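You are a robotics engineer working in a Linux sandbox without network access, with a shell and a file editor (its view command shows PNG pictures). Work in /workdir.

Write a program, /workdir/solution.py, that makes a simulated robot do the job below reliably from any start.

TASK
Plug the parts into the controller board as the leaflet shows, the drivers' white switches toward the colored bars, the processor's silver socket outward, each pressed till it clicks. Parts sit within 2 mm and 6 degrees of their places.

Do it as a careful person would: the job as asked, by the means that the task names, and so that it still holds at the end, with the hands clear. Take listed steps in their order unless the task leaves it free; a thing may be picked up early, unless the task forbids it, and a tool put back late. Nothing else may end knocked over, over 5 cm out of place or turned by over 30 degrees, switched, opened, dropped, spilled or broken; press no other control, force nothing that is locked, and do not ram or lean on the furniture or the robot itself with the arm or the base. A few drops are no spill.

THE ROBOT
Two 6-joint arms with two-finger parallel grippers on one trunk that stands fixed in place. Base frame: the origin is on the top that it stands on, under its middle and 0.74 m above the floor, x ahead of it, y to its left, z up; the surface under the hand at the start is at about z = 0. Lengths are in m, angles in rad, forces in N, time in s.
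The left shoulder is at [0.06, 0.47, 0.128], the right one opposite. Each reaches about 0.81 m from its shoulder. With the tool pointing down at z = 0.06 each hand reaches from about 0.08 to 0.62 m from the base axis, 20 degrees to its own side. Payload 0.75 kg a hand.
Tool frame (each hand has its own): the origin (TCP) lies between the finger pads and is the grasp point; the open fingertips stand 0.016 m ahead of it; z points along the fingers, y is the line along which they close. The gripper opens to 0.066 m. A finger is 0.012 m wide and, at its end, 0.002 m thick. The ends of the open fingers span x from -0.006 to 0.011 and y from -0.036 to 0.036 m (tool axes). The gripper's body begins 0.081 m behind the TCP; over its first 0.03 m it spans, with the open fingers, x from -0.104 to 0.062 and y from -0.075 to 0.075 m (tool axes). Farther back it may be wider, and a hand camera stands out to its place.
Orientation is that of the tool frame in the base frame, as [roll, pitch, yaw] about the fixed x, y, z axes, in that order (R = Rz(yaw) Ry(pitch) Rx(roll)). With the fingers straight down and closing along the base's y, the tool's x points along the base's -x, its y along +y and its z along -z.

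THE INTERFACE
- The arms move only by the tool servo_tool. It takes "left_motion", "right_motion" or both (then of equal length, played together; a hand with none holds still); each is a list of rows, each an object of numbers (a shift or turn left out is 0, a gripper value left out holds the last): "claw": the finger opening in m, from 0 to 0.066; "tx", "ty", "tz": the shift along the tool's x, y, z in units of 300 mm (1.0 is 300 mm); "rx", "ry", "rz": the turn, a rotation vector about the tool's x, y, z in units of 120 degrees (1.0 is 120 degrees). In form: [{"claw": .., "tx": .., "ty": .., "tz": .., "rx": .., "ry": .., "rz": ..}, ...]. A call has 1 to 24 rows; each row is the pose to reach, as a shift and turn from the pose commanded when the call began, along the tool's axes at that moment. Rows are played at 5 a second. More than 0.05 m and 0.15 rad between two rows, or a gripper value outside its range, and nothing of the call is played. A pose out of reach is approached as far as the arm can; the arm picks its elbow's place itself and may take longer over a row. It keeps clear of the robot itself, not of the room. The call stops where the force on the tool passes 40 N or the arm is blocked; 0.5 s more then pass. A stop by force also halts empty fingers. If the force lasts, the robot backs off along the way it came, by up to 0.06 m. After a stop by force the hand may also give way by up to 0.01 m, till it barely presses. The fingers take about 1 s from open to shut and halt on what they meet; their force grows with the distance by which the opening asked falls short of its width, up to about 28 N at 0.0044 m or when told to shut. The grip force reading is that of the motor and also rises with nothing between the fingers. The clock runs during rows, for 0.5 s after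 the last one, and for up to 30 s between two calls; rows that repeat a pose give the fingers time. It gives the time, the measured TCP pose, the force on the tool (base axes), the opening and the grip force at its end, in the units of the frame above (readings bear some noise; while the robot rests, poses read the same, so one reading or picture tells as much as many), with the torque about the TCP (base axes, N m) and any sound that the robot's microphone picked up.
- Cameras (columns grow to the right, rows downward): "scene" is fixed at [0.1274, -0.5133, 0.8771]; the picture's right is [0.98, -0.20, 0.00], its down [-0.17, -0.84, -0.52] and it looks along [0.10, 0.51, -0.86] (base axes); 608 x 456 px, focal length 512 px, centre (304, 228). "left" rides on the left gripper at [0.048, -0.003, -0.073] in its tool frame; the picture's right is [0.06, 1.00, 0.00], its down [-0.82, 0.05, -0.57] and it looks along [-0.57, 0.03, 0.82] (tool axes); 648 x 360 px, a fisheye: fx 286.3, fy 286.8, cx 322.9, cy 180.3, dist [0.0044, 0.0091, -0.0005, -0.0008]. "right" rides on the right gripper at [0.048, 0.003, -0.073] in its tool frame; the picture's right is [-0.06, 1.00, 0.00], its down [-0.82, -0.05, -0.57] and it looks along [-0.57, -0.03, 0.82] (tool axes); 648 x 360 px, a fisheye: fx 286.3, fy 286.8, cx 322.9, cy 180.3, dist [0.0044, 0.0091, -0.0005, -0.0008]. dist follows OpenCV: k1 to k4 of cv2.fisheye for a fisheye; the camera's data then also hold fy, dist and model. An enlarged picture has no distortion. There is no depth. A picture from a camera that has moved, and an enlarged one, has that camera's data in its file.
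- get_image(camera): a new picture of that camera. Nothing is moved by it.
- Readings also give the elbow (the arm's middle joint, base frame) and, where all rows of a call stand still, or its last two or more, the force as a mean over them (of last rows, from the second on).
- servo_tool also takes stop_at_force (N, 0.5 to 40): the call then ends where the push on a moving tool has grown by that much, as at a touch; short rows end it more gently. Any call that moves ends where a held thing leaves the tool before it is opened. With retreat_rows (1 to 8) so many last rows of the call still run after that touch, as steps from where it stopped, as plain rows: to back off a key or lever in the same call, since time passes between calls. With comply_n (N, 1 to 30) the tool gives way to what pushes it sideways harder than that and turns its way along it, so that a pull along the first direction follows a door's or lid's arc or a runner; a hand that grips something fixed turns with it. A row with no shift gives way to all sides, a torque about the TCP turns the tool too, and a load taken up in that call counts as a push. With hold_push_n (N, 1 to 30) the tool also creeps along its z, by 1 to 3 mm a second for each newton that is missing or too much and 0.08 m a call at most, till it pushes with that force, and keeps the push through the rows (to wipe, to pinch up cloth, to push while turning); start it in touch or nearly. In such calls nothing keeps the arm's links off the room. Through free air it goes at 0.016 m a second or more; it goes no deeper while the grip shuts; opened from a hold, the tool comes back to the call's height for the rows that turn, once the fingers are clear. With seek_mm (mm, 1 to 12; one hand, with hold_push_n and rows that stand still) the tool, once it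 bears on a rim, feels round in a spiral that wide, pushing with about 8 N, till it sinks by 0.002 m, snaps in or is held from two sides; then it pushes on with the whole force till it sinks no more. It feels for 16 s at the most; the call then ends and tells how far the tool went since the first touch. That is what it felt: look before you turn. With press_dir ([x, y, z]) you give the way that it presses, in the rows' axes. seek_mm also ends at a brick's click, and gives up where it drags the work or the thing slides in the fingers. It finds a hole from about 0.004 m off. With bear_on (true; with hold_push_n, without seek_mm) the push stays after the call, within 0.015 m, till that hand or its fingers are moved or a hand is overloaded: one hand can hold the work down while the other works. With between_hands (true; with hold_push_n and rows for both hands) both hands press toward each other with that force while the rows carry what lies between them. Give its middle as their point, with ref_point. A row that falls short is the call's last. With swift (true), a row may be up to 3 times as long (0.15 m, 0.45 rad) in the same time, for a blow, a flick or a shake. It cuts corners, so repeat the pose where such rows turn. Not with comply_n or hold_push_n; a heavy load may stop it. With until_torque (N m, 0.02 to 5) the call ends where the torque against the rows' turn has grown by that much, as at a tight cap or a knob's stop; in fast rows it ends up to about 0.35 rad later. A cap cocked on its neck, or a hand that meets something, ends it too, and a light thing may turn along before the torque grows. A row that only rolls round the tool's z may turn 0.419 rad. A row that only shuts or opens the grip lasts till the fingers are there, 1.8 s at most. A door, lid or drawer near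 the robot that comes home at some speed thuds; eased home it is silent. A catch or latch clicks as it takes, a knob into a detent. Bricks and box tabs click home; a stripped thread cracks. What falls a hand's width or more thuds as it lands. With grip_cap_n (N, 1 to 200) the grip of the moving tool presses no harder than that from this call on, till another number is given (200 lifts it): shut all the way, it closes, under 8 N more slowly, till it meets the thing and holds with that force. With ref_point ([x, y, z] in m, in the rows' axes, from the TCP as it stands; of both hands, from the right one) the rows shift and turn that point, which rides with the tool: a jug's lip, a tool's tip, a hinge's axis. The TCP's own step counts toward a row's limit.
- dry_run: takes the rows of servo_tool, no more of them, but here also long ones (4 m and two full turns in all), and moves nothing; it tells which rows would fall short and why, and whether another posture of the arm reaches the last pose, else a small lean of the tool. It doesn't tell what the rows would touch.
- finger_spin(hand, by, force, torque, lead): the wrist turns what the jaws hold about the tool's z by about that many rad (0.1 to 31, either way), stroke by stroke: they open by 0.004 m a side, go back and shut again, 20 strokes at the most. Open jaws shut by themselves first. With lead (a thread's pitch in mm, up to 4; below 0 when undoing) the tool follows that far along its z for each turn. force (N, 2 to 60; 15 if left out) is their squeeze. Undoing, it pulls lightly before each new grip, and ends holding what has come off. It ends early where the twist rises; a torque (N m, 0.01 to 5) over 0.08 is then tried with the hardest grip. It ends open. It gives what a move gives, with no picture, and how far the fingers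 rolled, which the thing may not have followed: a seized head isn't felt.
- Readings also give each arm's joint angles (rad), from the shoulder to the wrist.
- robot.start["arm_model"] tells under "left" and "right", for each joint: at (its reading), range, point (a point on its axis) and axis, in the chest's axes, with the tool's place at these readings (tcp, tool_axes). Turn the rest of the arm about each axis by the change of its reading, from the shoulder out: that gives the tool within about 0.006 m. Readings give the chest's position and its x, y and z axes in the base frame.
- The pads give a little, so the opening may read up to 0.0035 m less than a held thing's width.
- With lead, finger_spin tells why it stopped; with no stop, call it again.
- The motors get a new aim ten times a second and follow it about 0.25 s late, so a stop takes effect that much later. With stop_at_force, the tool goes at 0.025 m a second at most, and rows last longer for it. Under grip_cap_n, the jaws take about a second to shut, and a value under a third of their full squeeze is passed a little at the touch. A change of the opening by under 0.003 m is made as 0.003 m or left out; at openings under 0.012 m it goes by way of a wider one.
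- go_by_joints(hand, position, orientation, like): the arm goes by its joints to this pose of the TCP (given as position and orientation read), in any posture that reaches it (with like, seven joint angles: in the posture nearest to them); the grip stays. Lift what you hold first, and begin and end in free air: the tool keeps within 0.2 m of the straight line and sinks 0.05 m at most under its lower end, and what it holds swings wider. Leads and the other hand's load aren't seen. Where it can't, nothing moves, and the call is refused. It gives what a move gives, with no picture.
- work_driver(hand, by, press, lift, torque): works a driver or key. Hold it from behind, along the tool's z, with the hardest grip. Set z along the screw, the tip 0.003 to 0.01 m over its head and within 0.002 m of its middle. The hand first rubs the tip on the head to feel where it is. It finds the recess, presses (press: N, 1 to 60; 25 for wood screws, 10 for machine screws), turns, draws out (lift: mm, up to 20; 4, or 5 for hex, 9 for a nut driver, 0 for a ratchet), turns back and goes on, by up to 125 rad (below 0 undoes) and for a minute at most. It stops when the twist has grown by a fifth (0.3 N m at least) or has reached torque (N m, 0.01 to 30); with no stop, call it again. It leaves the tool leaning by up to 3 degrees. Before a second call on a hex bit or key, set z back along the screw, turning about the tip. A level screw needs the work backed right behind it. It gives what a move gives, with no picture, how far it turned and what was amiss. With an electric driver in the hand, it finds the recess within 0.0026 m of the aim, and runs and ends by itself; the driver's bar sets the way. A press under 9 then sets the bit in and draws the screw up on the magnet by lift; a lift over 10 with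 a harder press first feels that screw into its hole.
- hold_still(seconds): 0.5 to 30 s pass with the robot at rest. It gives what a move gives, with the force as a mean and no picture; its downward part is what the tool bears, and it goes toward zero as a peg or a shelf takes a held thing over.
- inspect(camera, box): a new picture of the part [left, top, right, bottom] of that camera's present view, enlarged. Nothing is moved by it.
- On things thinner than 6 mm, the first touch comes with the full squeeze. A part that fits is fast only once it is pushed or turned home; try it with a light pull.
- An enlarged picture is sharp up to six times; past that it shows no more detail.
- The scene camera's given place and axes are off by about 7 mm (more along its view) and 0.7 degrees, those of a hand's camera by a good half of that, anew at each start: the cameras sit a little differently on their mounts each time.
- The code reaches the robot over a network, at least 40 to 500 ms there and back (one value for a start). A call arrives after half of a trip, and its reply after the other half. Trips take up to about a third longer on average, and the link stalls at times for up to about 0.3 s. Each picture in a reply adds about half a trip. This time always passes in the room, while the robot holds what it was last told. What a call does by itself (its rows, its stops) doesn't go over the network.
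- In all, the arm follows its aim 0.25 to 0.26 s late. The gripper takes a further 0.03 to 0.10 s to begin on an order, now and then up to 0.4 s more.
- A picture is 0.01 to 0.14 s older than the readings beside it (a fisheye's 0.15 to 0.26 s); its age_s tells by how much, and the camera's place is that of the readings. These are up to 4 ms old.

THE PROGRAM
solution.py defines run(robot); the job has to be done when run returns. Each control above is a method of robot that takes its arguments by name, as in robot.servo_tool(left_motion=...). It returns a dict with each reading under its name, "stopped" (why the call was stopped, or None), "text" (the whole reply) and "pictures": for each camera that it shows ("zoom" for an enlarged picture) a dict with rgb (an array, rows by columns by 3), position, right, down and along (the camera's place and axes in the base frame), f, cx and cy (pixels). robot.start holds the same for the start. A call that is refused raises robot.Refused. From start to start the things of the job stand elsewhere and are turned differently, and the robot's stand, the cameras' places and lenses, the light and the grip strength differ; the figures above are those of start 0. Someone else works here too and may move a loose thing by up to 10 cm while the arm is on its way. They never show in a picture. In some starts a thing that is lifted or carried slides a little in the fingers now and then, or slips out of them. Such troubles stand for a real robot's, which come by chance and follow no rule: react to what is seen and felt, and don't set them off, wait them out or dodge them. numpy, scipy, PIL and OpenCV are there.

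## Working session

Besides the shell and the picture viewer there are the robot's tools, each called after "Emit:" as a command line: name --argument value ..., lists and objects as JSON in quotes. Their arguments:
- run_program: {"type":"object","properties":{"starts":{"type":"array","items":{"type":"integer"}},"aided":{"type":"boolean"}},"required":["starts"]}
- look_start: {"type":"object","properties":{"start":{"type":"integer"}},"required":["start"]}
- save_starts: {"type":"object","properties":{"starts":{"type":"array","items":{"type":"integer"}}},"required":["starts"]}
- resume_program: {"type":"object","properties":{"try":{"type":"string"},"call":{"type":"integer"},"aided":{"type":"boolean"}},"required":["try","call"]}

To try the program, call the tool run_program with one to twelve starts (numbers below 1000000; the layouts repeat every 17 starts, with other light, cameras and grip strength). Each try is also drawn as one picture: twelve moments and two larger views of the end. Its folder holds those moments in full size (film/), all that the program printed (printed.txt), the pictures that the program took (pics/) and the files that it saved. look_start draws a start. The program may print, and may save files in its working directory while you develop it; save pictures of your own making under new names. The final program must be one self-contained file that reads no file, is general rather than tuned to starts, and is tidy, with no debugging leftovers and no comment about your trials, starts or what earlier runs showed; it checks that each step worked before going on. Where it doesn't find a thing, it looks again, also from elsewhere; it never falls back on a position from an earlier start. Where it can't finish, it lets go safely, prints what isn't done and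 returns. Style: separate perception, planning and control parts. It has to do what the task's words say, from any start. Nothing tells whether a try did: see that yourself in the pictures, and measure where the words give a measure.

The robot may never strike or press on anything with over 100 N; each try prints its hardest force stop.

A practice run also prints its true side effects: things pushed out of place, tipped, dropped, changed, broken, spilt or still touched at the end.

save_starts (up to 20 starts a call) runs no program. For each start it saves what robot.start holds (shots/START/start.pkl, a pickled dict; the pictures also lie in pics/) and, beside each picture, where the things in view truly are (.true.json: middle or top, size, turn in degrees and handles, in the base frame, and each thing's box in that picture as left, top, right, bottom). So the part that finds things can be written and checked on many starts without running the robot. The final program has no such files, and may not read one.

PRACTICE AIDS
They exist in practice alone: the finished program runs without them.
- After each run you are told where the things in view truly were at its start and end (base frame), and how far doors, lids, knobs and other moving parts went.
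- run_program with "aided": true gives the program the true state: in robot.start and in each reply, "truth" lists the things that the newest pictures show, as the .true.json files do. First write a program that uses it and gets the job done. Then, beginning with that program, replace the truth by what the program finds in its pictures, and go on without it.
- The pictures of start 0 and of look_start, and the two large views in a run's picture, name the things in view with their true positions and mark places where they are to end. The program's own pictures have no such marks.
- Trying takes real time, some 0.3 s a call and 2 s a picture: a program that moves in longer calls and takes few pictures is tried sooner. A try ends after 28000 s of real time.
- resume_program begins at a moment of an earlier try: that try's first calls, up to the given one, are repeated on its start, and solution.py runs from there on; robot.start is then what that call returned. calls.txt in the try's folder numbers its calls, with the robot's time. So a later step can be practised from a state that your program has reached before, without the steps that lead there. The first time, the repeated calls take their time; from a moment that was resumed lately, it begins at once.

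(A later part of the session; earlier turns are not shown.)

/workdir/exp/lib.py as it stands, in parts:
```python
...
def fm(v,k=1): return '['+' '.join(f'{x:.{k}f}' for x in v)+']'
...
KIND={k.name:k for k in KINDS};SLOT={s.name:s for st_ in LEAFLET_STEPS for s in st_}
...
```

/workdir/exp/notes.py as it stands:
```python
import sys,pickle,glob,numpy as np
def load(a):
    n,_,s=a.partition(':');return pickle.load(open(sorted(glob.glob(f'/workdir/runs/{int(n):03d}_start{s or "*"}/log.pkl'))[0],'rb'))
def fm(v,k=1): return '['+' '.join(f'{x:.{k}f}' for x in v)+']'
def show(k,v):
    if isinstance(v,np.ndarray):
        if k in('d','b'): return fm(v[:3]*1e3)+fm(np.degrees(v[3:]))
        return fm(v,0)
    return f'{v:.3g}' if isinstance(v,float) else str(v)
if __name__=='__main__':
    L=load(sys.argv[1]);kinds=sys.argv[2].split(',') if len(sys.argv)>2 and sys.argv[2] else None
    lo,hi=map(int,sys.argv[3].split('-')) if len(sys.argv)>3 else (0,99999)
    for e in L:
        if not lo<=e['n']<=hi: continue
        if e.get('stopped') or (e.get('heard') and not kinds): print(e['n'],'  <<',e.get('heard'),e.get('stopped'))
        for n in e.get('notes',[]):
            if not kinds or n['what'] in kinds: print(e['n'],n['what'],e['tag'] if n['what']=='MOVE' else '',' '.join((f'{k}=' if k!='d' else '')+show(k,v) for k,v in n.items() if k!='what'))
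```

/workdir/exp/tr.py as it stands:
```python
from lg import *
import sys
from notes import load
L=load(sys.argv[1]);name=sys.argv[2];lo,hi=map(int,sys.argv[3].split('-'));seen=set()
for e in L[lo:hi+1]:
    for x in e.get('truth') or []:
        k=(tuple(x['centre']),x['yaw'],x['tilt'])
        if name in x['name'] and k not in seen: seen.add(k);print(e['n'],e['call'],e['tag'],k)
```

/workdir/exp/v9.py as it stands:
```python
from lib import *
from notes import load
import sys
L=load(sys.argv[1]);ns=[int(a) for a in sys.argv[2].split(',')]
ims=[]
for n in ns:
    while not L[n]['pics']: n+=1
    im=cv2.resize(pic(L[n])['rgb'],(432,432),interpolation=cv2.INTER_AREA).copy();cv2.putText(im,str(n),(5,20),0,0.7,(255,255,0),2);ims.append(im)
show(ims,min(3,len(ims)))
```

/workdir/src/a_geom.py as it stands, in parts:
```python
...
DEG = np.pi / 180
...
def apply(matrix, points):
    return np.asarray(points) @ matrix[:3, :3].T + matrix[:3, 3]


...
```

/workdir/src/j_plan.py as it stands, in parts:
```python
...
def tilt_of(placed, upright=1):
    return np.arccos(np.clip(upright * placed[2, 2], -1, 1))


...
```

Emit:
run_program --starts '[448,449,450,451,452,453,454,455]' --aided true

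```text
start 448: the program ran to its end; ended at 1297 s after 568 calls; force stops 0; side effects: none; picture: runs/031_start448/film.png
truly, at the start (base frame, m): blue stepper driver middle [0.107, 0.132, 0.014], turned 103.0 degrees; green terminal block middle [0.096, -0.3, 0.011], turned -27.0 degrees; blue stepper driver middle [0.361, 0.236, 0.014], turned 86.0 degrees; green terminal block middle [0.38, -0.216, 0.011], turned -156.0 degrees; blue stepper driver middle [0.1, 0.026, 0.014], turned -145.0 degrees; green terminal block middle [0.238, -0.19, 0.011], turned 89.0 degrees; gold stepper driver middle [0.16, 0.209, 0.011], turned 171.0 degrees; green terminal block middle [0.477, 0.056, 0.011], turned 66.0 degrees; gold stepper driver middle [0.427, 0.213, 0.011], turned 20.0 degrees; green terminal block middle [0.089, -0.168, 0.011], turned -120.0 degrees; gold stepper driver middle [0.41, 0.365, 0.011], turned 147.0 degrees; green terminal block middle [0.138, -0.254, 0.011], turned 75.0 degrees; red processor module middle [0.273, 0.238, 0.012], turned 169.0 degrees; black relay middle [0.176, 0.078, 0.018], turned -113.0 degrees; red fuse middle [0.232, 0.196, 0.002], turned -78.0 degrees; yellow fuse middle [0.323, -0.197, 0.002], turned -106.0 degrees
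truly, at the end (base frame, m): blue stepper driver middle [0.343, 0.073, 0.028], turned -90.0 degrees; green terminal block middle [0.393, 0.073, 0.025], turned 90.0 degrees; blue stepper driver middle [0.343, 0.115, 0.029], turned -90.0 degrees; green terminal block middle [0.393, -0.095, 0.025], turned -90.0 degrees; blue stepper driver middle [0.343, 0.031, 0.028], turned -90.0 degrees; green terminal block middle [0.393, -0.053, 0.025], turned -90.0 degrees; gold stepper driver middle [0.343, -0.053, 0.026], turned -90.0 degrees; green terminal block middle [0.393, 0.115, 0.025], turned 90.0 degrees; gold stepper driver middle [0.343, -0.011, 0.026], turned -90.0 degrees; green terminal block middle [0.393, -0.011, 0.025], turned 90.0 degrees; gold stepper driver middle [0.343, -0.095, 0.026], turned -91.0 degrees; green terminal block middle [0.393, 0.031, 0.025], turned -90.0 degrees; red processor module middle [0.287, 0.09, 0.027], turned -90.0 degrees; black relay middle [0.287, -0.09, 0.032], turned 91.0 degrees; red fuse middle [0.287, 0.011, 0.024], turned 90.0 degrees; yellow fuse middle [0.287, -0.034, 0.024], turned 90.0 degrees
Trying again: the gold driver slipped out of the fingers.
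Trying again: the gold driver slipped out of the fingers.
Trying again: the gold driver slipped out of the fingers.
All parts are plugged in and have clicked.

start 449: the program ran to its end; ended at 1282 s after 602 calls; force stops 0; side effects: none; picture: runs/031_start449/film.png
truly, at the start (base frame, m): blue stepper driver middle [0.409, 0.263, 0.014], turned 15.0 degrees; green terminal block middle [0.124, -0.081, 0.011], turned 51.0 degrees; blue stepper driver middle [0.176, 0.105, 0.014], turned 110.0 degrees; green terminal block middle [0.236, -0.134, 0.011], turned -108.0 degrees; blue stepper driver middle [0.102, 0.211, 0.014], turned -20.0 degrees; green terminal block middle [0.358, -0.171, 0.011], turned 71.0 degrees; gold stepper driver middle [0.484, 0.349, 0.011], turned -83.0 degrees; green terminal block middle [0.481, -0.02, 0.011], turned 84.0 degrees; gold stepper driver middle [0.397, 0.362, 0.011], turned -151.0 degrees; green terminal block middle [0.171, -0.127, 0.011], turned 149.0 degrees; gold stepper driver middle [0.18, 0.232, 0.011], turned -10.0 degrees; green terminal block middle [0.482, -0.145, 0.011], turned 16.0 degrees; red processor module middle [0.289, 0.296, 0.012], turned 87.0 degrees; black relay middle [0.308, -0.193, 0.018], turned 8.0 degrees; red fuse middle [0.486, 0.102, 0.002], turned -97.0 degrees; yellow fuse middle [0.444, 0.075, 0.002], turned -1.0 degrees
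truly, at the end (base frame, m): blue stepper driver middle [0.343, 0.123, 0.028], turned -90.0 degrees; green terminal block middle [0.393, 0.165, 0.025], turned -90.0 degrees; blue stepper driver middle [0.343, 0.165, 0.028], turned -90.0 degrees; green terminal block middle [0.393, -0.003, 0.025], turned 90.0 degrees; blue stepper driver middle [0.343, 0.081, 0.029], turned -90.0 degrees; green terminal block middle [0.393, -0.045, 0.025], turned -90.0 degrees; gold stepper driver middle [0.343, -0.003, 0.026], turned -90.0 degrees; green terminal block middle [0.393, 0.123, 0.025], turned -90.0 degrees; gold stepper driver middle [0.343, 0.039, 0.026], turned -90.0 degrees; green terminal block middle [0.393, 0.039, 0.025], turned -90.0 degrees; gold stepper driver middle [0.343, -0.045, 0.026], turned -90.0 degrees; green terminal block middle [0.393, 0.081, 0.025], turned 90.0 degrees; red processor module middle [0.287, 0.14, 0.027], turned -90.0 degrees; black relay middle [0.287, -0.04, 0.032], turned 90.0 degrees; red fuse middle [0.287, 0.06, 0.024], turned 90.0 degrees; yellow fuse middle [0.287, 0.016, 0.024], turned 90.0 degrees
Trying again: the terminal block slipped out of the fingers.
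Trying again: the blue driver slipped out of the fingers.
Trying again: the processor slipped out of the fingers.
All parts are plugged in and have clicked.

start 450: the program ran to its end; ended at 1317 s after 596 calls; force stops 0; side effects: none; picture: runs/031_start450/film.png
truly, at the start (base frame, m): blue stepper driver middle [0.529, 0.115, 0.014], turned -171.0 degrees; green terminal block middle [0.374, -0.352, 0.011], turned 37.0 degrees; blue stepper driver middle [0.29, 0.271, 0.014], turned -139.0 degrees; green terminal block middle [0.635, -0.284, 0.011], turned -11.0 degrees; blue stepper driver middle [0.195, 0.357, 0.014], turned 159.0 degrees; green terminal block middle [0.25, -0.257, 0.011], turned -171.0 degrees; gold stepper driver middle [0.482, 0.288, 0.011], turned -2.0 degrees; green terminal block middle [0.34, -0.214, 0.011], turned -87.0 degrees; gold stepper driver middle [0.267, 0.191, 0.011], turned -35.0 degrees; green terminal block middle [0.266, 0.1, 0.011], turned -130.0 degrees; gold stepper driver middle [0.326, 0.207, 0.011], turned -114.0 degrees; green terminal block middle [0.491, -0.182, 0.011], turned -106.0 degrees; red processor module middle [0.394, 0.316, 0.012], turned -54.0 degrees; black relay middle [0.47, -0.253, 0.018], turned -65.0 degrees; red fuse middle [0.429, -0.181, 0.002], turned 137.0 degrees; yellow fuse middle [0.248, -0.146, 0.002], turned 120.0 degrees
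truly, at the end (base frame, m): blue stepper driver middle [0.393, 0.073, 0.029], turned -90.0 degrees; green terminal block middle [0.443, -0.053, 0.025], turned -90.0 degrees; blue stepper driver middle [0.393, 0.031, 0.028], turned -90.0 degrees; green terminal block middle [0.443, 0.073, 0.025], turned 90.0 degrees; blue stepper driver middle [0.393, 0.115, 0.028], turned -90.0 degrees; green terminal block middle [0.443, -0.011, 0.025], turned 90.0 degrees; gold stepper driver middle [0.393, -0.011, 0.026], turned -90.0 degrees; green terminal block middle [0.443, -0.095, 0.025], turned 90.0 degrees; gold stepper driver middle [0.393, -0.053, 0.026], turned -90.0 degrees; green terminal block middle [0.443, 0.115, 0.025], turned 90.0 degrees; gold stepper driver middle [0.393, -0.095, 0.026], turned -90.0 degrees; green terminal block middle [0.443, 0.031, 0.025], turned -90.0 degrees; red processor module middle [0.337, 0.09, 0.027], turned -89.0 degrees; black relay middle [0.337, -0.09, 0.032], turned 90.0 degrees; red fuse middle [0.337, 0.01, 0.024], turned 90.0 degrees; yellow fuse middle [0.337, -0.034, 0.024], turned 90.0 degrees
Trying again: the blue driver slipped out of the fingers.
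Trying again: the blue driver slipped out of the fingers.
All parts are plugged in and have clicked.

start 451: the program ran to its end; ended at 1613 s after 641 calls; force stops 0; side effects: none; picture: runs/031_start451/film.png
truly, at the start (base frame, m): blue stepper driver middle [0.492, 0.285, 0.014], turned 63.0 degrees; green terminal block middle [0.476, -0.196, 0.011], turned 66.0 degrees; blue stepper driver middle [0.529, 0.226, 0.014], turned -157.0 degrees; green terminal block middle [0.326, -0.175, 0.011], turned 35.0 degrees; blue stepper driver middle [0.393, 0.307, 0.014], turned -117.0 degrees; green terminal block middle [0.271, 0.127, 0.011], turned 177.0 degrees; gold stepper driver middle [0.178, 0.243, 0.011], turned -36.0 degrees; green terminal block middle [0.119, -0.011, 0.011], turned -67.0 degrees; gold stepper driver middle [0.244, 0.084, 0.011], turned -111.0 degrees; green terminal block middle [0.553, -0.214, 0.011], turned -32.0 degrees; gold stepper driver middle [0.565, 0.328, 0.011], turned -6.0 degrees; green terminal block middle [0.36, -0.214, 0.011], turned 102.0 degrees; red processor module middle [0.276, 0.251, 0.012], turned 71.0 degrees; black relay middle [0.327, -0.128, 0.018], turned -10.0 degrees; red fuse middle [0.128, -0.097, 0.002], turned -38.0 degrees; yellow fuse middle [0.124, 0.058, 0.002], turned 114.0 degrees
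truly, at the end (base frame, m): blue stepper driver middle [0.393, 0.123, 0.028], turned -90.0 degrees; green terminal block middle [0.443, 0.039, 0.025], turned 90.0 degrees; blue stepper driver middle [0.393, 0.165, 0.028], turned -90.0 degrees; green terminal block middle [0.443, -0.045, 0.025], turned -90.0 degrees; blue stepper driver middle [0.393, 0.081, 0.029], turned -90.0 degrees; green terminal block middle [0.443, 0.165, 0.025], turned -90.0 degrees; gold stepper driver middle [0.393, -0.003, 0.026], turned -90.0 degrees; green terminal block middle [0.443, 0.123, 0.025], turned 90.0 degrees; gold stepper driver middle [0.393, 0.039, 0.026], turned -90.0 degrees; green terminal block middle [0.443, 0.081, 0.025], turned -90.0 degrees; gold stepper driver middle [0.393, -0.045, 0.026], turned -90.0 degrees; green terminal block middle [0.443, -0.003, 0.025], turned -90.0 degrees; red processor module middle [0.337, 0.14, 0.027], turned -90.0 degrees; black relay middle [0.337, -0.04, 0.032], turned 90.0 degrees; red fuse middle [0.337, 0.059, 0.025], turned 89.0 degrees; yellow fuse middle [0.337, 0.017, 0.024], turned 90.0 degrees
Trying again: the terminal block slipped out of the fingers.
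Trying again: the blue driver slipped out of the fingers.
Trying again: the blue driver slipped out of the fingers.
Trying again: the blue driver slipped out of the fingers.
Trying again: the gold driver slipped out of the fingers.
Trying again: the processor slipped out of the fingers.
All parts are plugged in and have clicked.

start 452: the program ran to its end; ended at 1938 s after 706 calls; force stops 0; side effects: none; picture: runs/031_start452/film.png
truly, at the start (base frame, m): blue stepper driver middle [0.113, 0.088, 0.014], turned -17.0 degrees; green terminal block middle [0.189, 0.197, 0.011], turned -138.0 degrees; blue stepper driver middle [0.608, 0.318, 0.014], turned 110.0 degrees; green terminal block middle [0.196, 0.034, 0.011], turned -129.0 degrees; blue stepper driver middle [0.289, 0.256, 0.014], turned 24.0 degrees; green terminal block middle [0.188, -0.075, 0.011], turned -12.0 degrees; gold stepper driver middle [0.193, 0.109, 0.011], turned 157.0 degrees; green terminal block middle [0.252, 0.094, 0.011], turned -155.0 degrees; gold stepper driver middle [0.321, 0.312, 0.011], turned -93.0 degrees; green terminal block middle [0.235, -0.28, 0.011], turned -88.0 degrees; gold stepper driver middle [0.453, 0.248, 0.011], turned 178.0 degrees; green terminal block middle [0.355, -0.195, 0.011], turned 19.0 degrees; red processor module middle [0.113, 0.212, 0.012], turned 159.0 degrees; black relay middle [0.458, -0.145, 0.018], turned -15.0 degrees; red fuse middle [0.484, -0.293, 0.002], turned 81.0 degrees; yellow fuse middle [0.239, 0.152, 0.002], turned 169.0 degrees
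truly, at the end (base frame, m): blue stepper driver middle [0.393, 0.123, 0.028], turned -90.0 degrees; green terminal block middle [0.443, 0.165, 0.025], turned -90.0 degrees; blue stepper driver middle [0.393, 0.081, 0.028], turned -90.0 degrees; green terminal block middle [0.443, 0.123, 0.025], turned -90.0 degrees; blue stepper driver middle [0.393, 0.165, 0.029], turned -90.0 degrees; green terminal block middle [0.443, -0.045, 0.025], turned -90.0 degrees; gold stepper driver middle [0.393, -0.003, 0.026], turned -90.0 degrees; green terminal block middle [0.42, 0.16, 0.02], turned -146.0 degrees; gold stepper driver middle [0.393, -0.045, 0.026], turned -90.0 degrees; green terminal block middle [0.443, 0.039, 0.025], turned 90.0 degrees; gold stepper driver middle [0.393, 0.039, 0.026], turned -90.0 degrees; green terminal block middle [0.443, -0.003, 0.025], turned -90.0 degrees; red processor module middle [0.337, 0.14, 0.027], turned -90.0 degrees; black relay middle [0.337, -0.04, 0.032], turned -90.0 degrees; red fuse middle [0.337, 0.059, 0.024], turned 90.0 degrees; yellow fuse middle [0.337, 0.016, 0.024], turned 90.0 degrees
Trying again: the terminal block slipped out of the fingers.
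Not done: terminal block in MOTOR 3

start 453: the program ran to its end; ended at 1191 s after 522 calls; force stops 0; side effects: none; picture: runs/031_start453/film.png
truly, at the start (base frame, m): blue stepper driver middle [0.357, 0.334, 0.014], turned -102.0 degrees; green terminal block middle [0.143, 0.166, 0.011], turned -131.0 degrees; blue stepper driver middle [0.518, 0.343, 0.014], turned 66.0 degrees; green terminal block middle [0.184, -0.13, 0.011], turned -157.0 degrees; blue stepper driver middle [0.455, 0.196, 0.014], turned -73.0 degrees; green terminal block middle [0.268, -0.191, 0.011], turned -133.0 degrees; gold stepper driver middle [0.481, 0.123, 0.011], turned -138.0 degrees; green terminal block middle [0.415, -0.187, 0.011], turned -2.0 degrees; gold stepper driver middle [0.095, 0.133, 0.011], turned 116.0 degrees; green terminal block middle [0.467, -0.154, 0.011], turned -172.0 degrees; gold stepper driver middle [0.166, 0.31, 0.011], turned -66.0 degrees; green terminal block middle [0.212, -0.278, 0.011], turned -1.0 degrees; red processor module middle [0.291, 0.287, 0.012], turned 69.0 degrees; black relay middle [0.192, 0.078, 0.018], turned -142.0 degrees; red fuse middle [0.431, 0.123, 0.005], turned 17.0 degrees; yellow fuse middle [0.095, -0.043, 0.002], turned 79.0 degrees
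truly, at the end (base frame, m): blue stepper driver middle [0.343, 0.031, 0.028], turned -90.0 degrees; green terminal block middle [0.393, 0.115, 0.025], turned -90.0 degrees; blue stepper driver middle [0.343, 0.115, 0.029], turned -90.0 degrees; green terminal block middle [0.393, -0.011, 0.025], turned 90.0 degrees; blue stepper driver middle [0.343, 0.073, 0.028], turned -90.0 degrees; green terminal block middle [0.393, -0.053, 0.025], turned 90.0 degrees; gold stepper driver middle [0.343, -0.095, 0.026], turned -90.0 degrees; green terminal block middle [0.393, -0.095, 0.025], turned -90.0 degrees; gold stepper driver middle [0.343, -0.011, 0.026], turned -90.0 degrees; green terminal block middle [0.393, 0.073, 0.025], turned -90.0 degrees; gold stepper driver middle [0.343, -0.053, 0.026], turned -90.0 degrees; green terminal block middle [0.393, 0.031, 0.025], turned -90.0 degrees; red processor module middle [0.287, 0.09, 0.027], turned -90.0 degrees; black relay middle [0.288, -0.09, 0.032], turned 89.0 degrees; red fuse middle [0.287, 0.01, 0.024], turned 90.0 degrees; yellow fuse middle [0.287, -0.034, 0.024], turned 90.0 degrees
Trying again: the blue driver slipped out of the fingers.
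All parts are plugged in and have clicked.

start 454: the program ran to its end; ended at 1533 s after 688 calls; force stops 0; side effects: none; picture: runs/031_start454/film.png
truly, at the start (base frame, m): blue stepper driver middle [0.188, 0.077, 0.014], turned -160.0 degrees; green terminal block middle [0.591, -0.179, 0.011], turned -34.0 degrees; blue stepper driver middle [0.393, 0.333, 0.014], turned -130.0 degrees; green terminal block middle [0.275, -0.263, 0.011], turned -180.0 degrees; blue stepper driver middle [0.476, 0.287, 0.014], turned 87.0 degrees; green terminal block middle [0.507, -0.143, 0.011], turned -173.0 degrees; gold stepper driver middle [0.132, 0.082, 0.011], turned 164.0 degrees; green terminal block middle [0.328, -0.119, 0.011], turned 176.0 degrees; gold stepper driver middle [0.432, 0.441, 0.011], turned -169.0 degrees; green terminal block middle [0.439, -0.19, 0.011], turned -4.0 degrees; gold stepper driver middle [0.382, 0.39, 0.011], turned 103.0 degrees; green terminal block middle [0.311, -0.179, 0.011], turned 58.0 degrees; red processor module middle [0.528, 0.203, 0.012], turned -100.0 degrees; black relay middle [0.397, -0.142, 0.018], turned -140.0 degrees; red fuse middle [0.149, -0.173, 0.002], turned -70.0 degrees; yellow fuse middle [0.275, 0.275, 0.002], turned 0.0 degrees
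truly, at the end (base frame, m): blue stepper driver middle [0.393, 0.081, 0.028], turned -90.0 degrees; green terminal block middle [0.443, 0.081, 0.025], turned -90.0 degrees; blue stepper driver middle [0.393, 0.165, 0.028], turned -90.0 degrees; green terminal block middle [0.443, 0.039, 0.025], turned 90.0 degrees; blue stepper driver middle [0.393, 0.123, 0.029], turned -90.0 degrees; green terminal block middle [0.443, 0.123, 0.025], turned 90.0 degrees; gold stepper driver middle [0.393, -0.045, 0.026], turned -91.0 degrees; green terminal block middle [0.443, -0.045, 0.025], turned -90.0 degrees; gold stepper driver middle [0.393, 0.039, 0.026], turned -90.0 degrees; green terminal block middle [0.443, 0.165, 0.025], turned 90.0 degrees; gold stepper driver middle [0.393, -0.003, 0.026], turned -90.0 degrees; green terminal block middle [0.443, -0.003, 0.025], turned -90.0 degrees; red processor module middle [0.337, 0.14, 0.027], turned -90.0 degrees; black relay middle [0.337, -0.04, 0.032], turned 90.0 degrees; red fuse middle [0.337, 0.06, 0.024], turned 90.0 degrees; yellow fuse middle [0.337, 0.017, 0.024], turned 90.0 degrees
Trying again: the terminal block slipped out of the fingers.
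Trying again: the blue driver slipped out of the fingers.
Trying again: the blue driver slipped out of the fingers.
Trying again: the gold driver slipped out of the fingers.
Trying again: the gold driver slipped out of the fingers.
Trying again: the processor slipped out of the fingers.
All parts are plugged in and have clicked.

start 455: the program ran to its end; ended at 1403 s after 602 calls; force stops 0; side effects: none; picture: runs/031_start455/film.png
truly, at the start (base frame, m): blue stepper driver middle [0.258, 0.329, 0.014], turned 55.0 degrees; green terminal block middle [0.523, 0.065, 0.011], turned 140.0 degrees; blue stepper driver middle [0.236, 0.153, 0.014], turned -81.0 degrees; green terminal block middle [0.475, -0.269, 0.011], turned -3.0 degrees; blue stepper driver middle [0.358, 0.287, 0.014], turned -102.0 degrees; green terminal block middle [0.163, 0.005, 0.011], turned 35.0 degrees; gold stepper driver middle [0.057, 0.153, 0.011], turned -78.0 degrees; green terminal block middle [0.511, -0.013, 0.011], turned -43.0 degrees; gold stepper driver middle [0.104, 0.043, 0.011], turned 132.0 degrees; green terminal block middle [0.537, -0.193, 0.011], turned 62.0 degrees; gold stepper driver middle [0.458, 0.313, 0.011], turned -155.0 degrees; green terminal block middle [0.486, -0.122, 0.011], turned -1.0 degrees; red processor module middle [0.157, 0.102, 0.012], turned 175.0 degrees; black relay middle [0.266, -0.216, 0.018], turned 63.0 degrees; red fuse middle [0.298, 0.113, 0.005], turned 93.0 degrees; yellow fuse middle [0.476, 0.101, 0.006], turned 119.0 degrees
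truly, at the end (base frame, m): blue stepper driver middle [0.393, 0.081, 0.028], turned -90.0 degrees; green terminal block middle [0.443, 0.123, 0.025], turned 89.0 degrees; blue stepper driver middle [0.393, 0.165, 0.028], turned -90.0 degrees; green terminal block middle [0.443, -0.045, 0.025], turned -90.0 degrees; blue stepper driver middle [0.393, 0.123, 0.028], turned -90.0 degrees; green terminal block middle [0.443, 0.165, 0.025], turned 90.0 degrees; gold stepper driver middle [0.393, -0.003, 0.026], turned -90.0 degrees; green terminal block middle [0.443, 0.081, 0.025], turned -90.0 degrees; gold stepper driver middle [0.393, -0.045, 0.026], turned -90.0 degrees; green terminal block middle [0.443, -0.003, 0.025], turned 90.0 degrees; gold stepper driver middle [0.393, 0.039, 0.026], turned -90.0 degrees; green terminal block middle [0.443, 0.039, 0.025], turned 90.0 degrees; red processor module middle [0.337, 0.14, 0.027], turned -90.0 degrees; black relay middle [0.337, -0.04, 0.032], turned -90.0 degrees; red fuse middle [0.337, 0.061, 0.025], turned -90.0 degrees; yellow fuse middle [0.337, 0.016, 0.024], turned 90.0 degrees
Trying again: the terminal block slipped out of the fingers.
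Trying again: the terminal block slipped out of the fingers.
Trying again: the yellow fuse slipped out of the fingers.
All parts are plugged in and have clicked.
```

```bash
cd /workdir/exp; python notes.py 031:452 MOVE,MISHAP,DROP,pick,atgrip,drag,setdown 40-400 | cut -c1-150 | tail -32 | head -22; python notes.py 031:452 SEARCH | head -8; python notes.py 031:452 SEARCH | wc -l;  python tr.py 031:452 green 40-400 | grep -E "0\.4[12]" | tail -4
```

```text
50 MOVE None kind=terminal block side=left at=[253 92 11] w=13.9 tilt=0
52 pick  kind=terminal block sup=0.875 [-0.4 -0.8 0.6][-0.6 0.3 -0.6]
57 atgrip  [0.7 -0.2 -0.5][-0.1 -0.1 0.3] bias=[-0 0 -0 0 1 -2] w=12.8
58 DROP  at=[434 158 73]
60 MISHAP  text=the terminal block slipped out of the fingers
70 MOVE MOTOR 1 kind=terminal block side=left at=[196 33 11] w=13.9 tilt=0
73 pick  kind=terminal block sup=0.889 [-0.6 -1.2 1.8][-0.4 0.5 -0.7]
78 atgrip  [0.3 0.5 -0.4][-0.0 -0.1 0.0] bias=[0 -2 -2 0 2 -4] w=12.8
94 MOVE MOTOR 2 kind=terminal block side=left at=[190 196 11] w=21 tilt=0
97 pick  kind=terminal block sup=0.873 [-0.3 -1.7 0.7][0.0 0.3 1.5]
102 atgrip  [-0.3 1.7 -0.9][0.2 0.3 0.3] bias=[1 -3 -3 -0 3 -3] w=19.8
115 MOVE MOTOR 1 kind=terminal block side=right at=[188 -77 11] w=13.9 tilt=0
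118 pick  kind=terminal block sup=0.873 [0.2 -0.2 -0.3][-0.1 0.0 0.3]
123 atgrip  [-1.2 -2.2 -1.5][-0.5 0.2 0.1] bias=[-2 -2 -1 0 2 -1] w=12.8
138 MOVE MOTOR 6 kind=terminal block side=right at=[355 -196 11] w=13.9 tilt=10
141 pick  kind=terminal block sup=0.906 [-0.8 -1.1 -0.1][-0.5 0.0 -0.2]
146 atgrip  [0.0 -0.1 -0.5][0.1 -0.0 0.1] bias=[1 -3 -2 1 2 -0] w=12.8
161 MOVE MOTOR 5 kind=terminal block side=right at=[231 -282 11] w=13.9 tilt=20
164 pick  kind=terminal block sup=0.947 [1.4 0.7 -0.3][0.0 0.0 -0.1]
169 atgrip  [-0.5 0.2 -0.4][-0.1 -0.1 0.0] bias=[0 0 1 -1 1 -2] w=12.8
63 SEARCH  at=[434 157 67]
65 SEARCH  at=[434 157 67]
67 SEARCH  at=[434 157 67]
184 SEARCH  at=[421 157 22]
188 SEARCH  at=[421 157 22]
191 SEARCH  at=[421 157 22]
193 SEARCH  at=[88 400 0]
193 SEARCH  at=[648 -160 0]
116
59 servo_tool MOTOR 1 ((0.42, 0.16, 0.02), -145.0, 90)
```

```bash
cd /workdir/exp; rm -f ../tmp/a.png; python v9.py 031:452 64,66,68,186,189,192; python - <<'E'
from lib import *
from notes import load
L=load('031:452')
for n in (67,70,94,184,188,191,194,200,300):
    while 'state' not in L[n]: n+=1
    s=L[n]['state'];print(n,[(k[:4],fm(apply(p,KIND[k].shape.middle)*1e3,0),round(tilt_of(p)/DEG)) for k,p in s['loose'] if k=='terminal block'],[(k[:4],fm(p[:3,3]*1e3,0)) for k,p in s['lost']])
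E
```

```text
67 [('term', '[196 33 11]', 0), ('term', '[190 196 11]', 0), ('term', '[231 -282 11]', 0), ('term', '[355 -196 11]', 0), ('term', '[188 -77 11]', 0)] []
70 [('term', '[196 33 11]', 0), ('term', '[190 196 11]', 0), ('term', '[231 -282 11]', 0), ('term', '[355 -196 11]', 0), ('term', '[188 -77 11]', 0)] []
94 [('term', '[190 196 11]', 0), ('term', '[231 -282 11]', 0), ('term', '[355 -196 11]', 0), ('term', '[188 -77 11]', 0), ('term', '[421 157 22]', 92)] []
184 [('term', '[421 157 22]', 92)] []
188 [('term', '[421 157 22]', 92)] []
191 [('term', '[421 158 22]', 92)] []
195 [('term', '[424 162 10]', 90)] []
201 [('term', '[424 162 10]', 90)] []
300 [('term', '[424 162 10]', 90)] [('red ', '[100 221 2]')]
```

View /workdir/tmp/a.png

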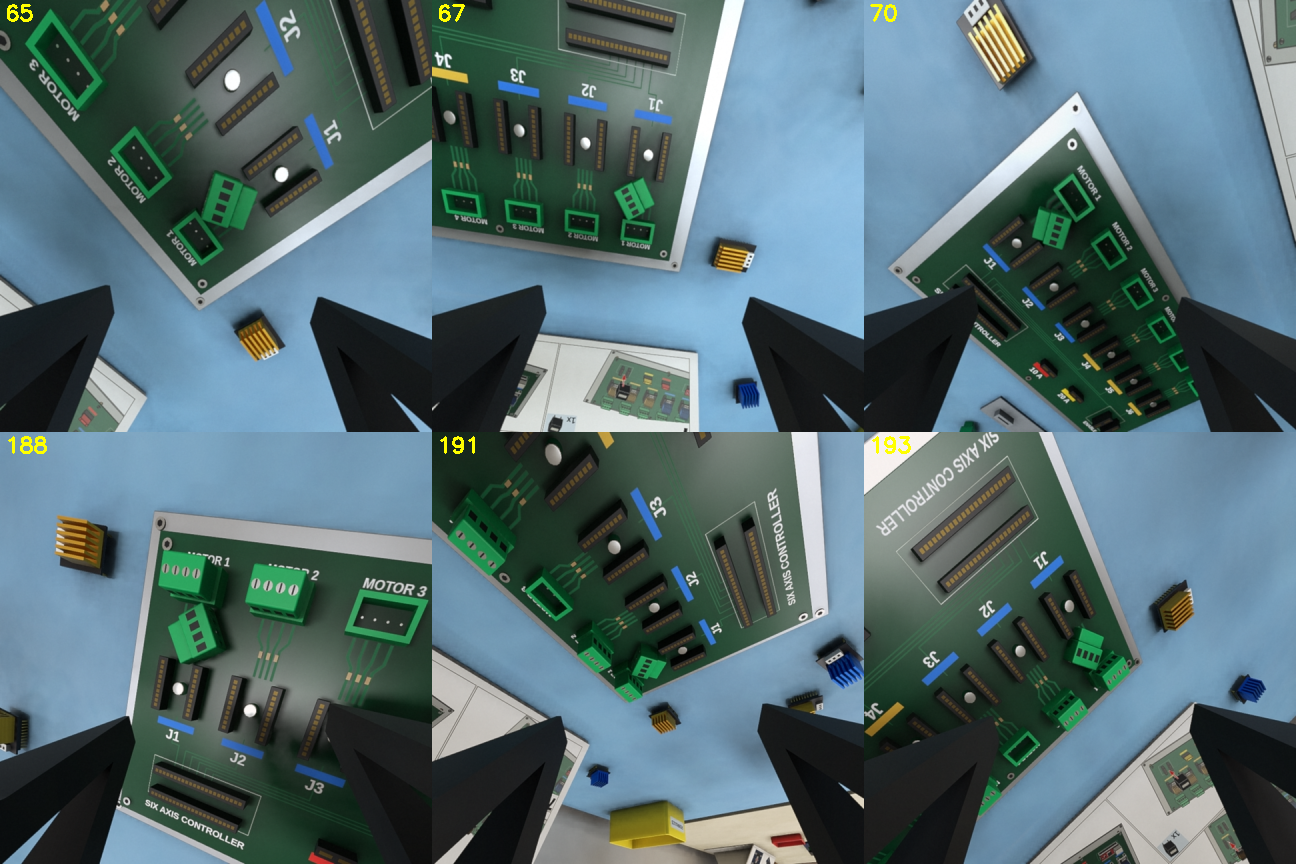

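```bash
cd /workdir/exp; cat x9.py; cat ../src/b_shape.py | sed -n 1,136p
```

```text
# parts beside the leaflet and far out
from w18 import *
if sys.argv[1]=='real':
    L=load('28:311');v,sc=restore(L,187);restore_ground(L,sc,187);p=[p for p in sc.loose if p.kind is BLOCK][0]
    m=Planner(sc).next_move([SLOT['MOTOR 1']]);print(m and (m.cost,m.side,m.drags,m.grip.width,np.degrees(tilt_of(p.pose@m.grip.tool,-1)),m.goal[:3,3]));print(chain_of(sc,[SLOT['MOTOR 1']],p));sys.exit()
rng=np.random.default_rng(int(sys.argv[1]));bad=n=dr=0
for k in map(int,sys.argv[2].split(',')):
  for step,slots in enumerate(LEAFLET_STEPS):
    sc=scene_of(k,step);every=sc.loose;mine=[p for p in every if any(s.kind is p.kind for s in slots)];base=[p for p in every if p not in mine]
    mine=[p for p in mine if p.middle[0]>0.45]
    sc.loose=base;H=HeightMap(sc);wide=cv2.dilate(H.heights,np.ones((11,11),np.uint8))
    for q in mine*int(sys.argv[3]):
        a=rng.uniform(-1.6,1.6);d=rng.uniform(0.06,0.1)
        placed=shifted(q.kind.laid_flat(q.pose),d*about_z(a)@X);p=Part(q.kind,placed);sc.loose=base+[p]
        if H.clearance(apply(placed,q.kind.shape.points)*(1,1,0),wide)<0: continue
        slot=[s for s in slots if s.kind is p.kind];slot=slot[rng.integers(len(slot))]
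        old=dict(sc.placed);sc.placed.update({s:s.seat() for s in slots if s is not slot and s.kind is p.kind});mid=p.middle
        r=chain_of(sc,[slot],p);n+=1;sc.placed=old;drag=any(not isinstance(x,str) and x<0 for x in r);dr+=drag
        if isinstance(r[-1],str) or drag: bad+=isinstance(r[-1],str);print(k,p.kind.name,slot.name,fm(q.middle*1e3,0),fm(mid*1e3,0),r,flush=True)
print(bad,'bad',dr,'dragged of',n)


# ======================================================================================
# Models: things made of coloured boxes
# ======================================================================================

COLOURS = {
    "table": (125, 170, 210), "green": (45, 175, 95), "pcb": (35, 85, 50), "black": (42, 42, 45),
    "white": (205, 205, 210), "steel": (150, 148, 145), "brass": (125, 100, 50), "blue": (8, 60, 160),
    "gold": (190, 135, 30), "red": (185, 35, 42), "yellow": (215, 190, 35), "sky": (55, 120, 220),
    "sand": (205, 165, 70), "plate": (185, 185, 195), "copper": (200, 165, 115),
}


def box(colour, x, y, z, size_x, size_y, bevel=0.0, disc=False):
    """A box in mm: the middle of its footprint, its range of heights and its footprint's size.

    A box that is flat along one axis is a print on a face."""
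    return ((x - size_x / 2, y - size_y / 2, z[0]), (x + size_x / 2, y + size_y / 2, z[-1]), colour, bevel, disc)


def row(count, pitch):
    return (np.arange(count) - (count - 1) / 2) * pitch


class Shape:
    """Boxes along the axes of one frame, with points sampled on their edges."""

    def __init__(self, boxes, spacing=0.8):
        self.boxes = boxes
        self.low = np.array([b[0] for b in boxes], float) * MM
        self.high = np.array([b[1] for b in boxes], float) * MM
        self.names = np.array([b[2] for b in boxes] + [""])       # the last one stands for no box
        self.colour = np.array([COLOURS[b[2]] for b in boxes], float)
        self.bevel = np.array([b[3] for b in boxes]) * MM
        self.disc = np.array([b[4] for b in boxes])
        self.solid = (self.high - self.low).min(axis=1) > 0
        self.corners = np.array([c for i in np.flatnonzero(self.solid)
                                 for c in itertools.product(*zip(self.low[i], self.high[i]))])
        self.bounds = np.array([self.corners.min(axis=0) - MM, self.corners.max(axis=0) + MM])
        self.middle = self.bounds.mean(axis=0)
        self.radius = np.linalg.norm(self.corners - self.middle, axis=1).max()
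        volumes = np.prod(self.high - self.low, axis=1)
        self.mass_centre = volumes @ (self.low + self.high) / 2 / volumes.sum()
        self.bulk = np.repeat(volumes[self.solid], 8) / volumes.sum() / 8      # the share that each corner stands for
        samples = [(i, *edge) for i in range(len(boxes)) for edge in self._edges(i, spacing * MM)]
        self.owner = np.concatenate([np.full(len(share), i) for i, share, _ in samples])
        self.share = np.concatenate([share for _, share, _ in samples])
        self.tangent = np.concatenate([np.broadcast_to(tangent, share.shape) for _, share, tangent in samples])
        self.points = self.low[self.owner] + self.share * (self.high - self.low)[self.owner]

    def _edges(self, index, spacing):
        """Each edge's samples as shares of the box's size, with the edge's direction."""
        size = self.high[index] - self.low[index]
        if self.disc[index]:
            angle = np.linspace(0, 2 * np.pi, max(16, int(np.pi * size[0] / spacing)), endpoint=False)
            cos, sin, one = np.cos(angle), np.sin(angle), np.ones_like(angle)
            yield np.c_[(1 + cos) / 2, (1 + sin) / 2, one], np.c_[-sin, cos, 0 * one]
            return
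        for axis in np.flatnonzero(size > 0.9 * MM):
            stride = spacing * max(1.0, size[axis] / (40 * spacing))
            count = max(1, int(round(size[axis] / stride)) - 1)
            others = [k for k in range(3) if k != axis]
            for ends in itertools.product(*[(0, 1) if size[k] > 0 else (0,) for k in others]):
                share = np.empty((count, 3))
                share[:, axis] = np.arange(1, count + 1) / (count + 1)
                share[:, others] = ends
                yield share, np.eye(3)[axis]

    def bars(self, origin, rays):
        """Which of these rays pass through the box that encloses the whole shape."""
        ends = (self.bounds[:, None] - origin) / np.where(rays == 0, 1e-9, rays)
        return ends.min(axis=0).max(axis=1) < ends.max(axis=0).min(axis=1)

    def cast(self, origin, rays, prints=False):
        """For each ray: how far along it the first box lies, which box (-1: none) and which face axis."""
        rays = np.where(np.abs(rays) < 1e-9, 1e-9, rays)
        reach = np.full(len(rays), np.inf)
        which = np.full(len(rays), -1)
        face = np.zeros(len(rays), int)
        ray_x, ray_y, ray_z = 1 / rays.T
        for i in np.flatnonzero((self.solid | prints) & self.bars(origin, rays).any()):
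            pad = 0 if self.solid[i] else 0.02 * MM * (1 + i / len(self.solid))
            low, high = self.low[i] - pad - origin, self.high[i] + pad - origin
            ends = [(low[k] * r, high[k] * r) for k, r in enumerate((ray_x, ray_y, ray_z))]
            entry = [np.minimum(a, b) for a, b in ends]
            near = np.maximum(np.maximum(entry[0], entry[1]), entry[2])
            far = np.minimum(np.minimum(np.maximum(*ends[0]), np.maximum(*ends[1])), np.maximum(*ends[2]))
            hit = np.flatnonzero((near <= far) & (near > 0) & (near < reach))
            if self.disc[i]:
                radial = (near[hit, None] * rays[hit] - (low + high) / 2)[:, :2]
                hit = hit[np.linalg.norm(radial, axis=1) < (high[0] - low[0]) / 2]
            reach[hit], which[hit] = near[hit], i
            face[hit] = np.argmax([e[hit] for e in entry], axis=0)
        return reach, which, face

    def holds(self, points):
        return np.any(np.all((points[:, None] > self.low) & (points[:, None] < self.high), axis=2))

    def outline_points(self, eye):
        """The edge samples, moved onto the rounded edges as they show from this eye point."""
        out = np.where((self.share == 0) | (self.share == 1), 2 * self.share - 1, 0)
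        across = unit(np.cross(self.tangent, self.points - eye))
        across *= np.where(np.sum(across * out, axis=1) < 0, -1, 1)[:, None]
        is_outline = np.all(across * out >= -1e-9, axis=1)
        normal = np.where(is_outline[:, None], across, unit(out))
        return self.points + self.bevel[self.owner, None] * (normal - out)


class Wedges:
    """Dark tapered bars, each given by the corners of its two ends. Only their outline counts as an edge."""

    def __init__(self, bars, sampled=1.0):
        self.planes = [ConvexHull(np.vstack(bar)).equations for bar in bars]
        self.solid = np.ones(len(bars), bool)
        self.colour = np.full((len(bars), 3), 30.0)
        lines = []
        for i, (tip, base) in enumerate(bars):
            for k in range(4):
                lines += [(i, tip[k], tip[k - 1], 10), (i, tip[k], tip[k] + sampled * (base[k] - tip[k]), 40)]
        self.owner = np.concatenate([np.full(count, i) for i, _, _, count in lines])
        self.points = np.concatenate([np.linspace(a, b, count + 2)[1:-1] for _, a, b, count in lines])
        self.tangent = np.concatenate([np.tile(unit(b - a), (count, 1)) for _, a, b, count in lines])

    def cast(self, origin, rays, prints=False):
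        reach, which = np.full(len(rays), np.inf), np.full(len(rays), -1)
        for i, planes in enumerate(self.planes):
            slope = rays @ planes[:, :3].T
            along = -(planes[:, :3] @ origin + planes[:, 3]) / np.where(slope == 0, 1e-12, slope)
            near, far = np.where(slope < 0, along, -np.inf).max(axis=1), np.where(slope < 0, np.inf, along).min(axis=1)
            hit = (near <= far) & (near > 0) & (near < reach)
            reach[hit], which[hit] = near[hit], i
        return reach, which, np.zeros(len(rays), int)

    def outline_points(self, eye):
        return self.points
```

```bash
cd /workdir/exp; cat w18.py; cat ../src/e_match.py | sed -n 1,111p
```

```text
# random fuses on the rim: is there a plan?
from lib import *
from notes import load
import sys,time,pickle
def scene_of(k,upto):
    run,parts,g=pickle.load(open(f'/workdir/tmp/sv_{k}.pkl','rb'));L=load(run);_,sc=restore(L,[e['n'] for e in L if 'state' in e and e['n']>60][0])
    sc.ground.__dict__.update(g);done=[s for st_ in LEAFLET_STEPS[:upto] for s in st_];sc.placed={s:s.seat() for s in done}
    sc.loose=[Part(KIND[n],p) for n,p in parts]
    for p in sc.loose: sc.ground.bare=sc.ground.bare|(np.linalg.norm((sc.ground.grid-p.middle)[...,:2],axis=-1)<0.04)
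    sc.loose=[p for p in sc.loose if p.kind not in {s.kind for s in done}];return sc
def chain_of(sc,slots,p):
    P=Planner(sc);o=[]
    for k in range(5):
        m=P.next_move(slots)
        if not m: return o+['NONE']
        o.append(-round(m.cost) if m.drags else round(m.cost))
        if m.slot: return o
        p.pose=m.goal
    return o+['LOOP']
if __name__=='__main__':
  rng=np.random.default_rng(int(sys.argv[1]));bad=n=0
  for k in map(int,sys.argv[2].split(',')):
    sc=scene_of(k,4);sc.loose=[p for p in sc.loose if p.kind is not RED_FUSE];base=sc.loose
    for t in range(int(sys.argv[3])):
        s=rng.uniform(0,2*(294+184));d=rng.uniform(-7,12)
        xy=[(s-147,92+d),(s-294-147,-92-d),(147+d,s-588-92),(-147-d,s-772-92)][int(np.searchsorted([294,588,772],s))]
        placed=pose(rotation=about_z(rng.uniform(0,6.28)))@RED_FUSE.usual_rest;placed=shifted(placed,(apply(sc.board,np.r_[xy,0]*MM)-apply(placed,RED_FUSE.shape.middle))*(1,1,0))
        p=Part(RED_FUSE,settled(RED_FUSE.shape,placed,sc.floor));sc.loose=base+[p];loc=inverse(sc.board)@p.pose;mid=p.middle
        if any(np.linalg.norm(q.middle-p.middle)<0.04 for q in base): continue
        out=np.array([(0,1),(0,-1),(1,0),(-1,0)][int(np.searchsorted([294,588,772],s))]);head=np.degrees(np.arccos(np.clip(unit(loc[:3,2]*(1,1,0))[:2]@out,-1,1)))
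        tilt=np.degrees(tilt_of(p.pose));H=HeightMap(sc,p);P=Planner(sc)
        free=sum(bool(H.opening_for(p.pose@g.tool,g.width)) for g in grips_for(p.kind) if tilt_of(p.pose@g.tool,-1)<62*DEG)
        r=chain_of(sc,[SLOT['10 A']],p);n+=1
        if isinstance(r[-1],str): bad+=1;print(k,fm(mid*1e3,0),'d %.0f head-out angle %.0f tilt %.0f free grips %d'%(d,head,tilt,free),r,flush=True)
  print(bad,'of',n)


# ======================================================================================
# Perception: finding a model by its colours
# ======================================================================================

SHADES = {"table": (0.33, 1.35), "black": (0.1, 3.2), "white": (0.55, 1.3), "steel": (0.4, 1.6), "plate": (0.45, 1.4),
          "brass": (0.4, 1.3)}
GLOSSY_SHADES, MOST_GLOSS = (0.25, 1.4), 140


def table_gain(picture):
    """Channel gains that give the table its model colour, or None where too little of it shows."""
    rgb = picture.smooth[::4, ::4].reshape(-1, 3) + 1
    red, green, blue = rgb.T
    table = (blue > 70) & (blue > 1.13 * red) & (blue > 1.02 * green) & (green > 1.04 * red) & (red > 0.3 * blue)
    if table.mean() < 0.04:
        return None
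    tint = np.median(rgb[table] / green[table, None], axis=0)
    return np.array(COLOURS["table"]) / (tint * np.percentile(green[table], 70))


def shade_of(rgb, name):
    """How strongly a material's tint shows in each pixel, whatever white gloss lies over it."""
    tint = np.array(COLOURS[name], np.float32) - np.mean(COLOURS[name], dtype=np.float32)
    return rgb @ tint / (tint @ tint)


def colour_cost(rgb, name, glossy_shades=GLOSSY_SHADES):
    """How badly each pixel suits a material in any shade and gloss that it can take: 0 to 1."""
    colour = np.array(COLOURS[name], np.float32)
    noise = 9 + 0.13 * rgb.max(axis=-1)
    if name not in SHADES:
        gloss = rgb.mean(axis=-1) - np.clip(shade_of(rgb, name), *glossy_shades) * colour.mean()
        rgb = rgb - np.clip(gloss, 0, MOST_GLOSS)[..., None]
    shade = np.clip(rgb @ colour / (colour @ colour), *SHADES.get(name, glossy_shades))
    miss = np.sum((rgb - shade[..., None] * colour) ** 2, axis=-1) / noise ** 2
    return (miss / (1 + miss)).astype(np.float32)


class PlanView:
    """A picture laid out on a level plane, as seen from above."""

    def __init__(self, picture, camera, gain, middle, half_size, cell, occluders=()):
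        self.eye, self.cell = camera[:3, 3], cell
        steps = np.arange(-int(half_size / cell), int(half_size / cell) + 1) * cell
        self.grid = np.asarray(middle, float) + steps[None, :, None] * X + steps[:, None, None] * Y
        seen = apply(inverse(camera), self.grid)
        pixels = picture.project(seen)
        self.valid = picture.shows(pixels, 1) & (seen[..., 2] > 0.01)
        self.valid[self.valid] = ~hidden_by(occluders, seen[self.valid])
        self.rgb = picture.sample(pixels) * np.asarray(gain, np.float32)
        self.table_cost = colour_cost(self.rgb, "table")
        self._merits = {}

    def discount(self, solids):
        """Lets the colours of these known things, where they show, count as well explained as the table's."""
        rays = self.grid.reshape(-1, 3) - self.eye
        nearest, names = np.full(len(rays), np.inf), np.full(len(rays), "table", object)
        for shape, placed in solids:
            reach, which, _ = shape.cast(apply(inverse(placed), self.eye), rays @ placed[:3, :3], prints=True)
            names[reach < nearest] = shape.names[which[reach < nearest]]
            nearest = np.minimum(nearest, reach)
        for name in set(names):
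            shown = (names == name).reshape(self.valid.shape)
            region = cv2.dilate(np.uint8(shown), np.ones((3, 3), np.uint8)) > 0
            shades = self._shades_around(name, shown)[:, region] if name == "pcb" else GLOSSY_SHADES
            self.table_cost[region] = np.minimum(self.table_cost[region], colour_cost(self.rgb[region], name, shades))

    def _shades_around(self, name, shown):
        """Per cell, the range of shades in which a glossy material shows in the neighbourhood."""
        weight, spread = np.float32(shown & self.valid), 0.015 / self.cell
        total, count = (cv2.GaussianBlur(weight * values, (0, 0), spread) for values in (np.clip(shade_of(self.rgb, name), 0, 1.2), 1))
        return np.multiply.outer((0.9, 1.4), total / np.maximum(count, 1e-3))

    def merit(self, name):
        """Per cell, how much better this material explains it than the table does."""
        if name not in self._merits:
            self._merits[name] = (self.table_cost - colour_cost(self.rgb, name)) * self.valid
        return self._merits[name]

    def _cell_of(self, points):
        level = self.grid[0, 0, 2]
        flat = self.eye + (points - self.eye) * (level - self.eye[2]) / np.minimum(points[:, 2:] - self.eye[2], -0.005)
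        return (flat - self.grid[0, 0])[:, :2] / self.cell

    def _outline(self, shape, placed, reach=0):
        """The first and last cells of a window on a model that leaves room to slide, and the model's material in each cell."""
        cells, size = self._cell_of(apply(placed, shape.corners)), len(self.grid)
        low = np.clip(np.floor(cells.min(axis=0)).astype(int), reach, size - reach - 2)
        high = np.clip(np.ceil(cells.max(axis=0)).astype(int) + 1, low + 1, size - reach)
        window = self.grid[low[1]:high[1], low[0]:high[0]]
        rays = (window.reshape(-1, 3) - self.eye) @ placed[:3, :3]
        which = shape.cast(apply(inverse(placed), self.eye), rays, prints=True)[1]
        return low, high, shape.names[which].reshape(window.shape[:2])

    def mean_merit(self, shape, placed):
        low, high, names = self._outline(shape, placed)
        total = sum(self.merit(name)[low[1]:high[1], low[0]:high[0]][names == name].sum() for name in set(names.ravel()) - {""})
        return total / max(1, np.sum(names != ""))

    def match(self, shape, placed, slide):
        """Slides the model by up to `slide` from a pose. Gives the area that it explains at best, and the pose."""
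        reach = int(slide / self.cell)
        low, high, names = self._outline(shape, placed, reach)
        score = np.zeros((2 * reach + 1,) * 2, np.float32)
        for name in set(names.ravel()) - {""}:
            region = self.merit(name)[low[1] - reach:high[1] + reach, low[0] - reach:high[0] + reach]
            score += cv2.matchTemplate(region, (names == name).astype(np.float32), cv2.TM_CCORR)
        down, across = np.unravel_index(score.argmax(), score.shape)
        return score.max() * self.cell ** 2, shifted(placed, np.array([across - reach, down - reach, 0]) * self.cell)
```

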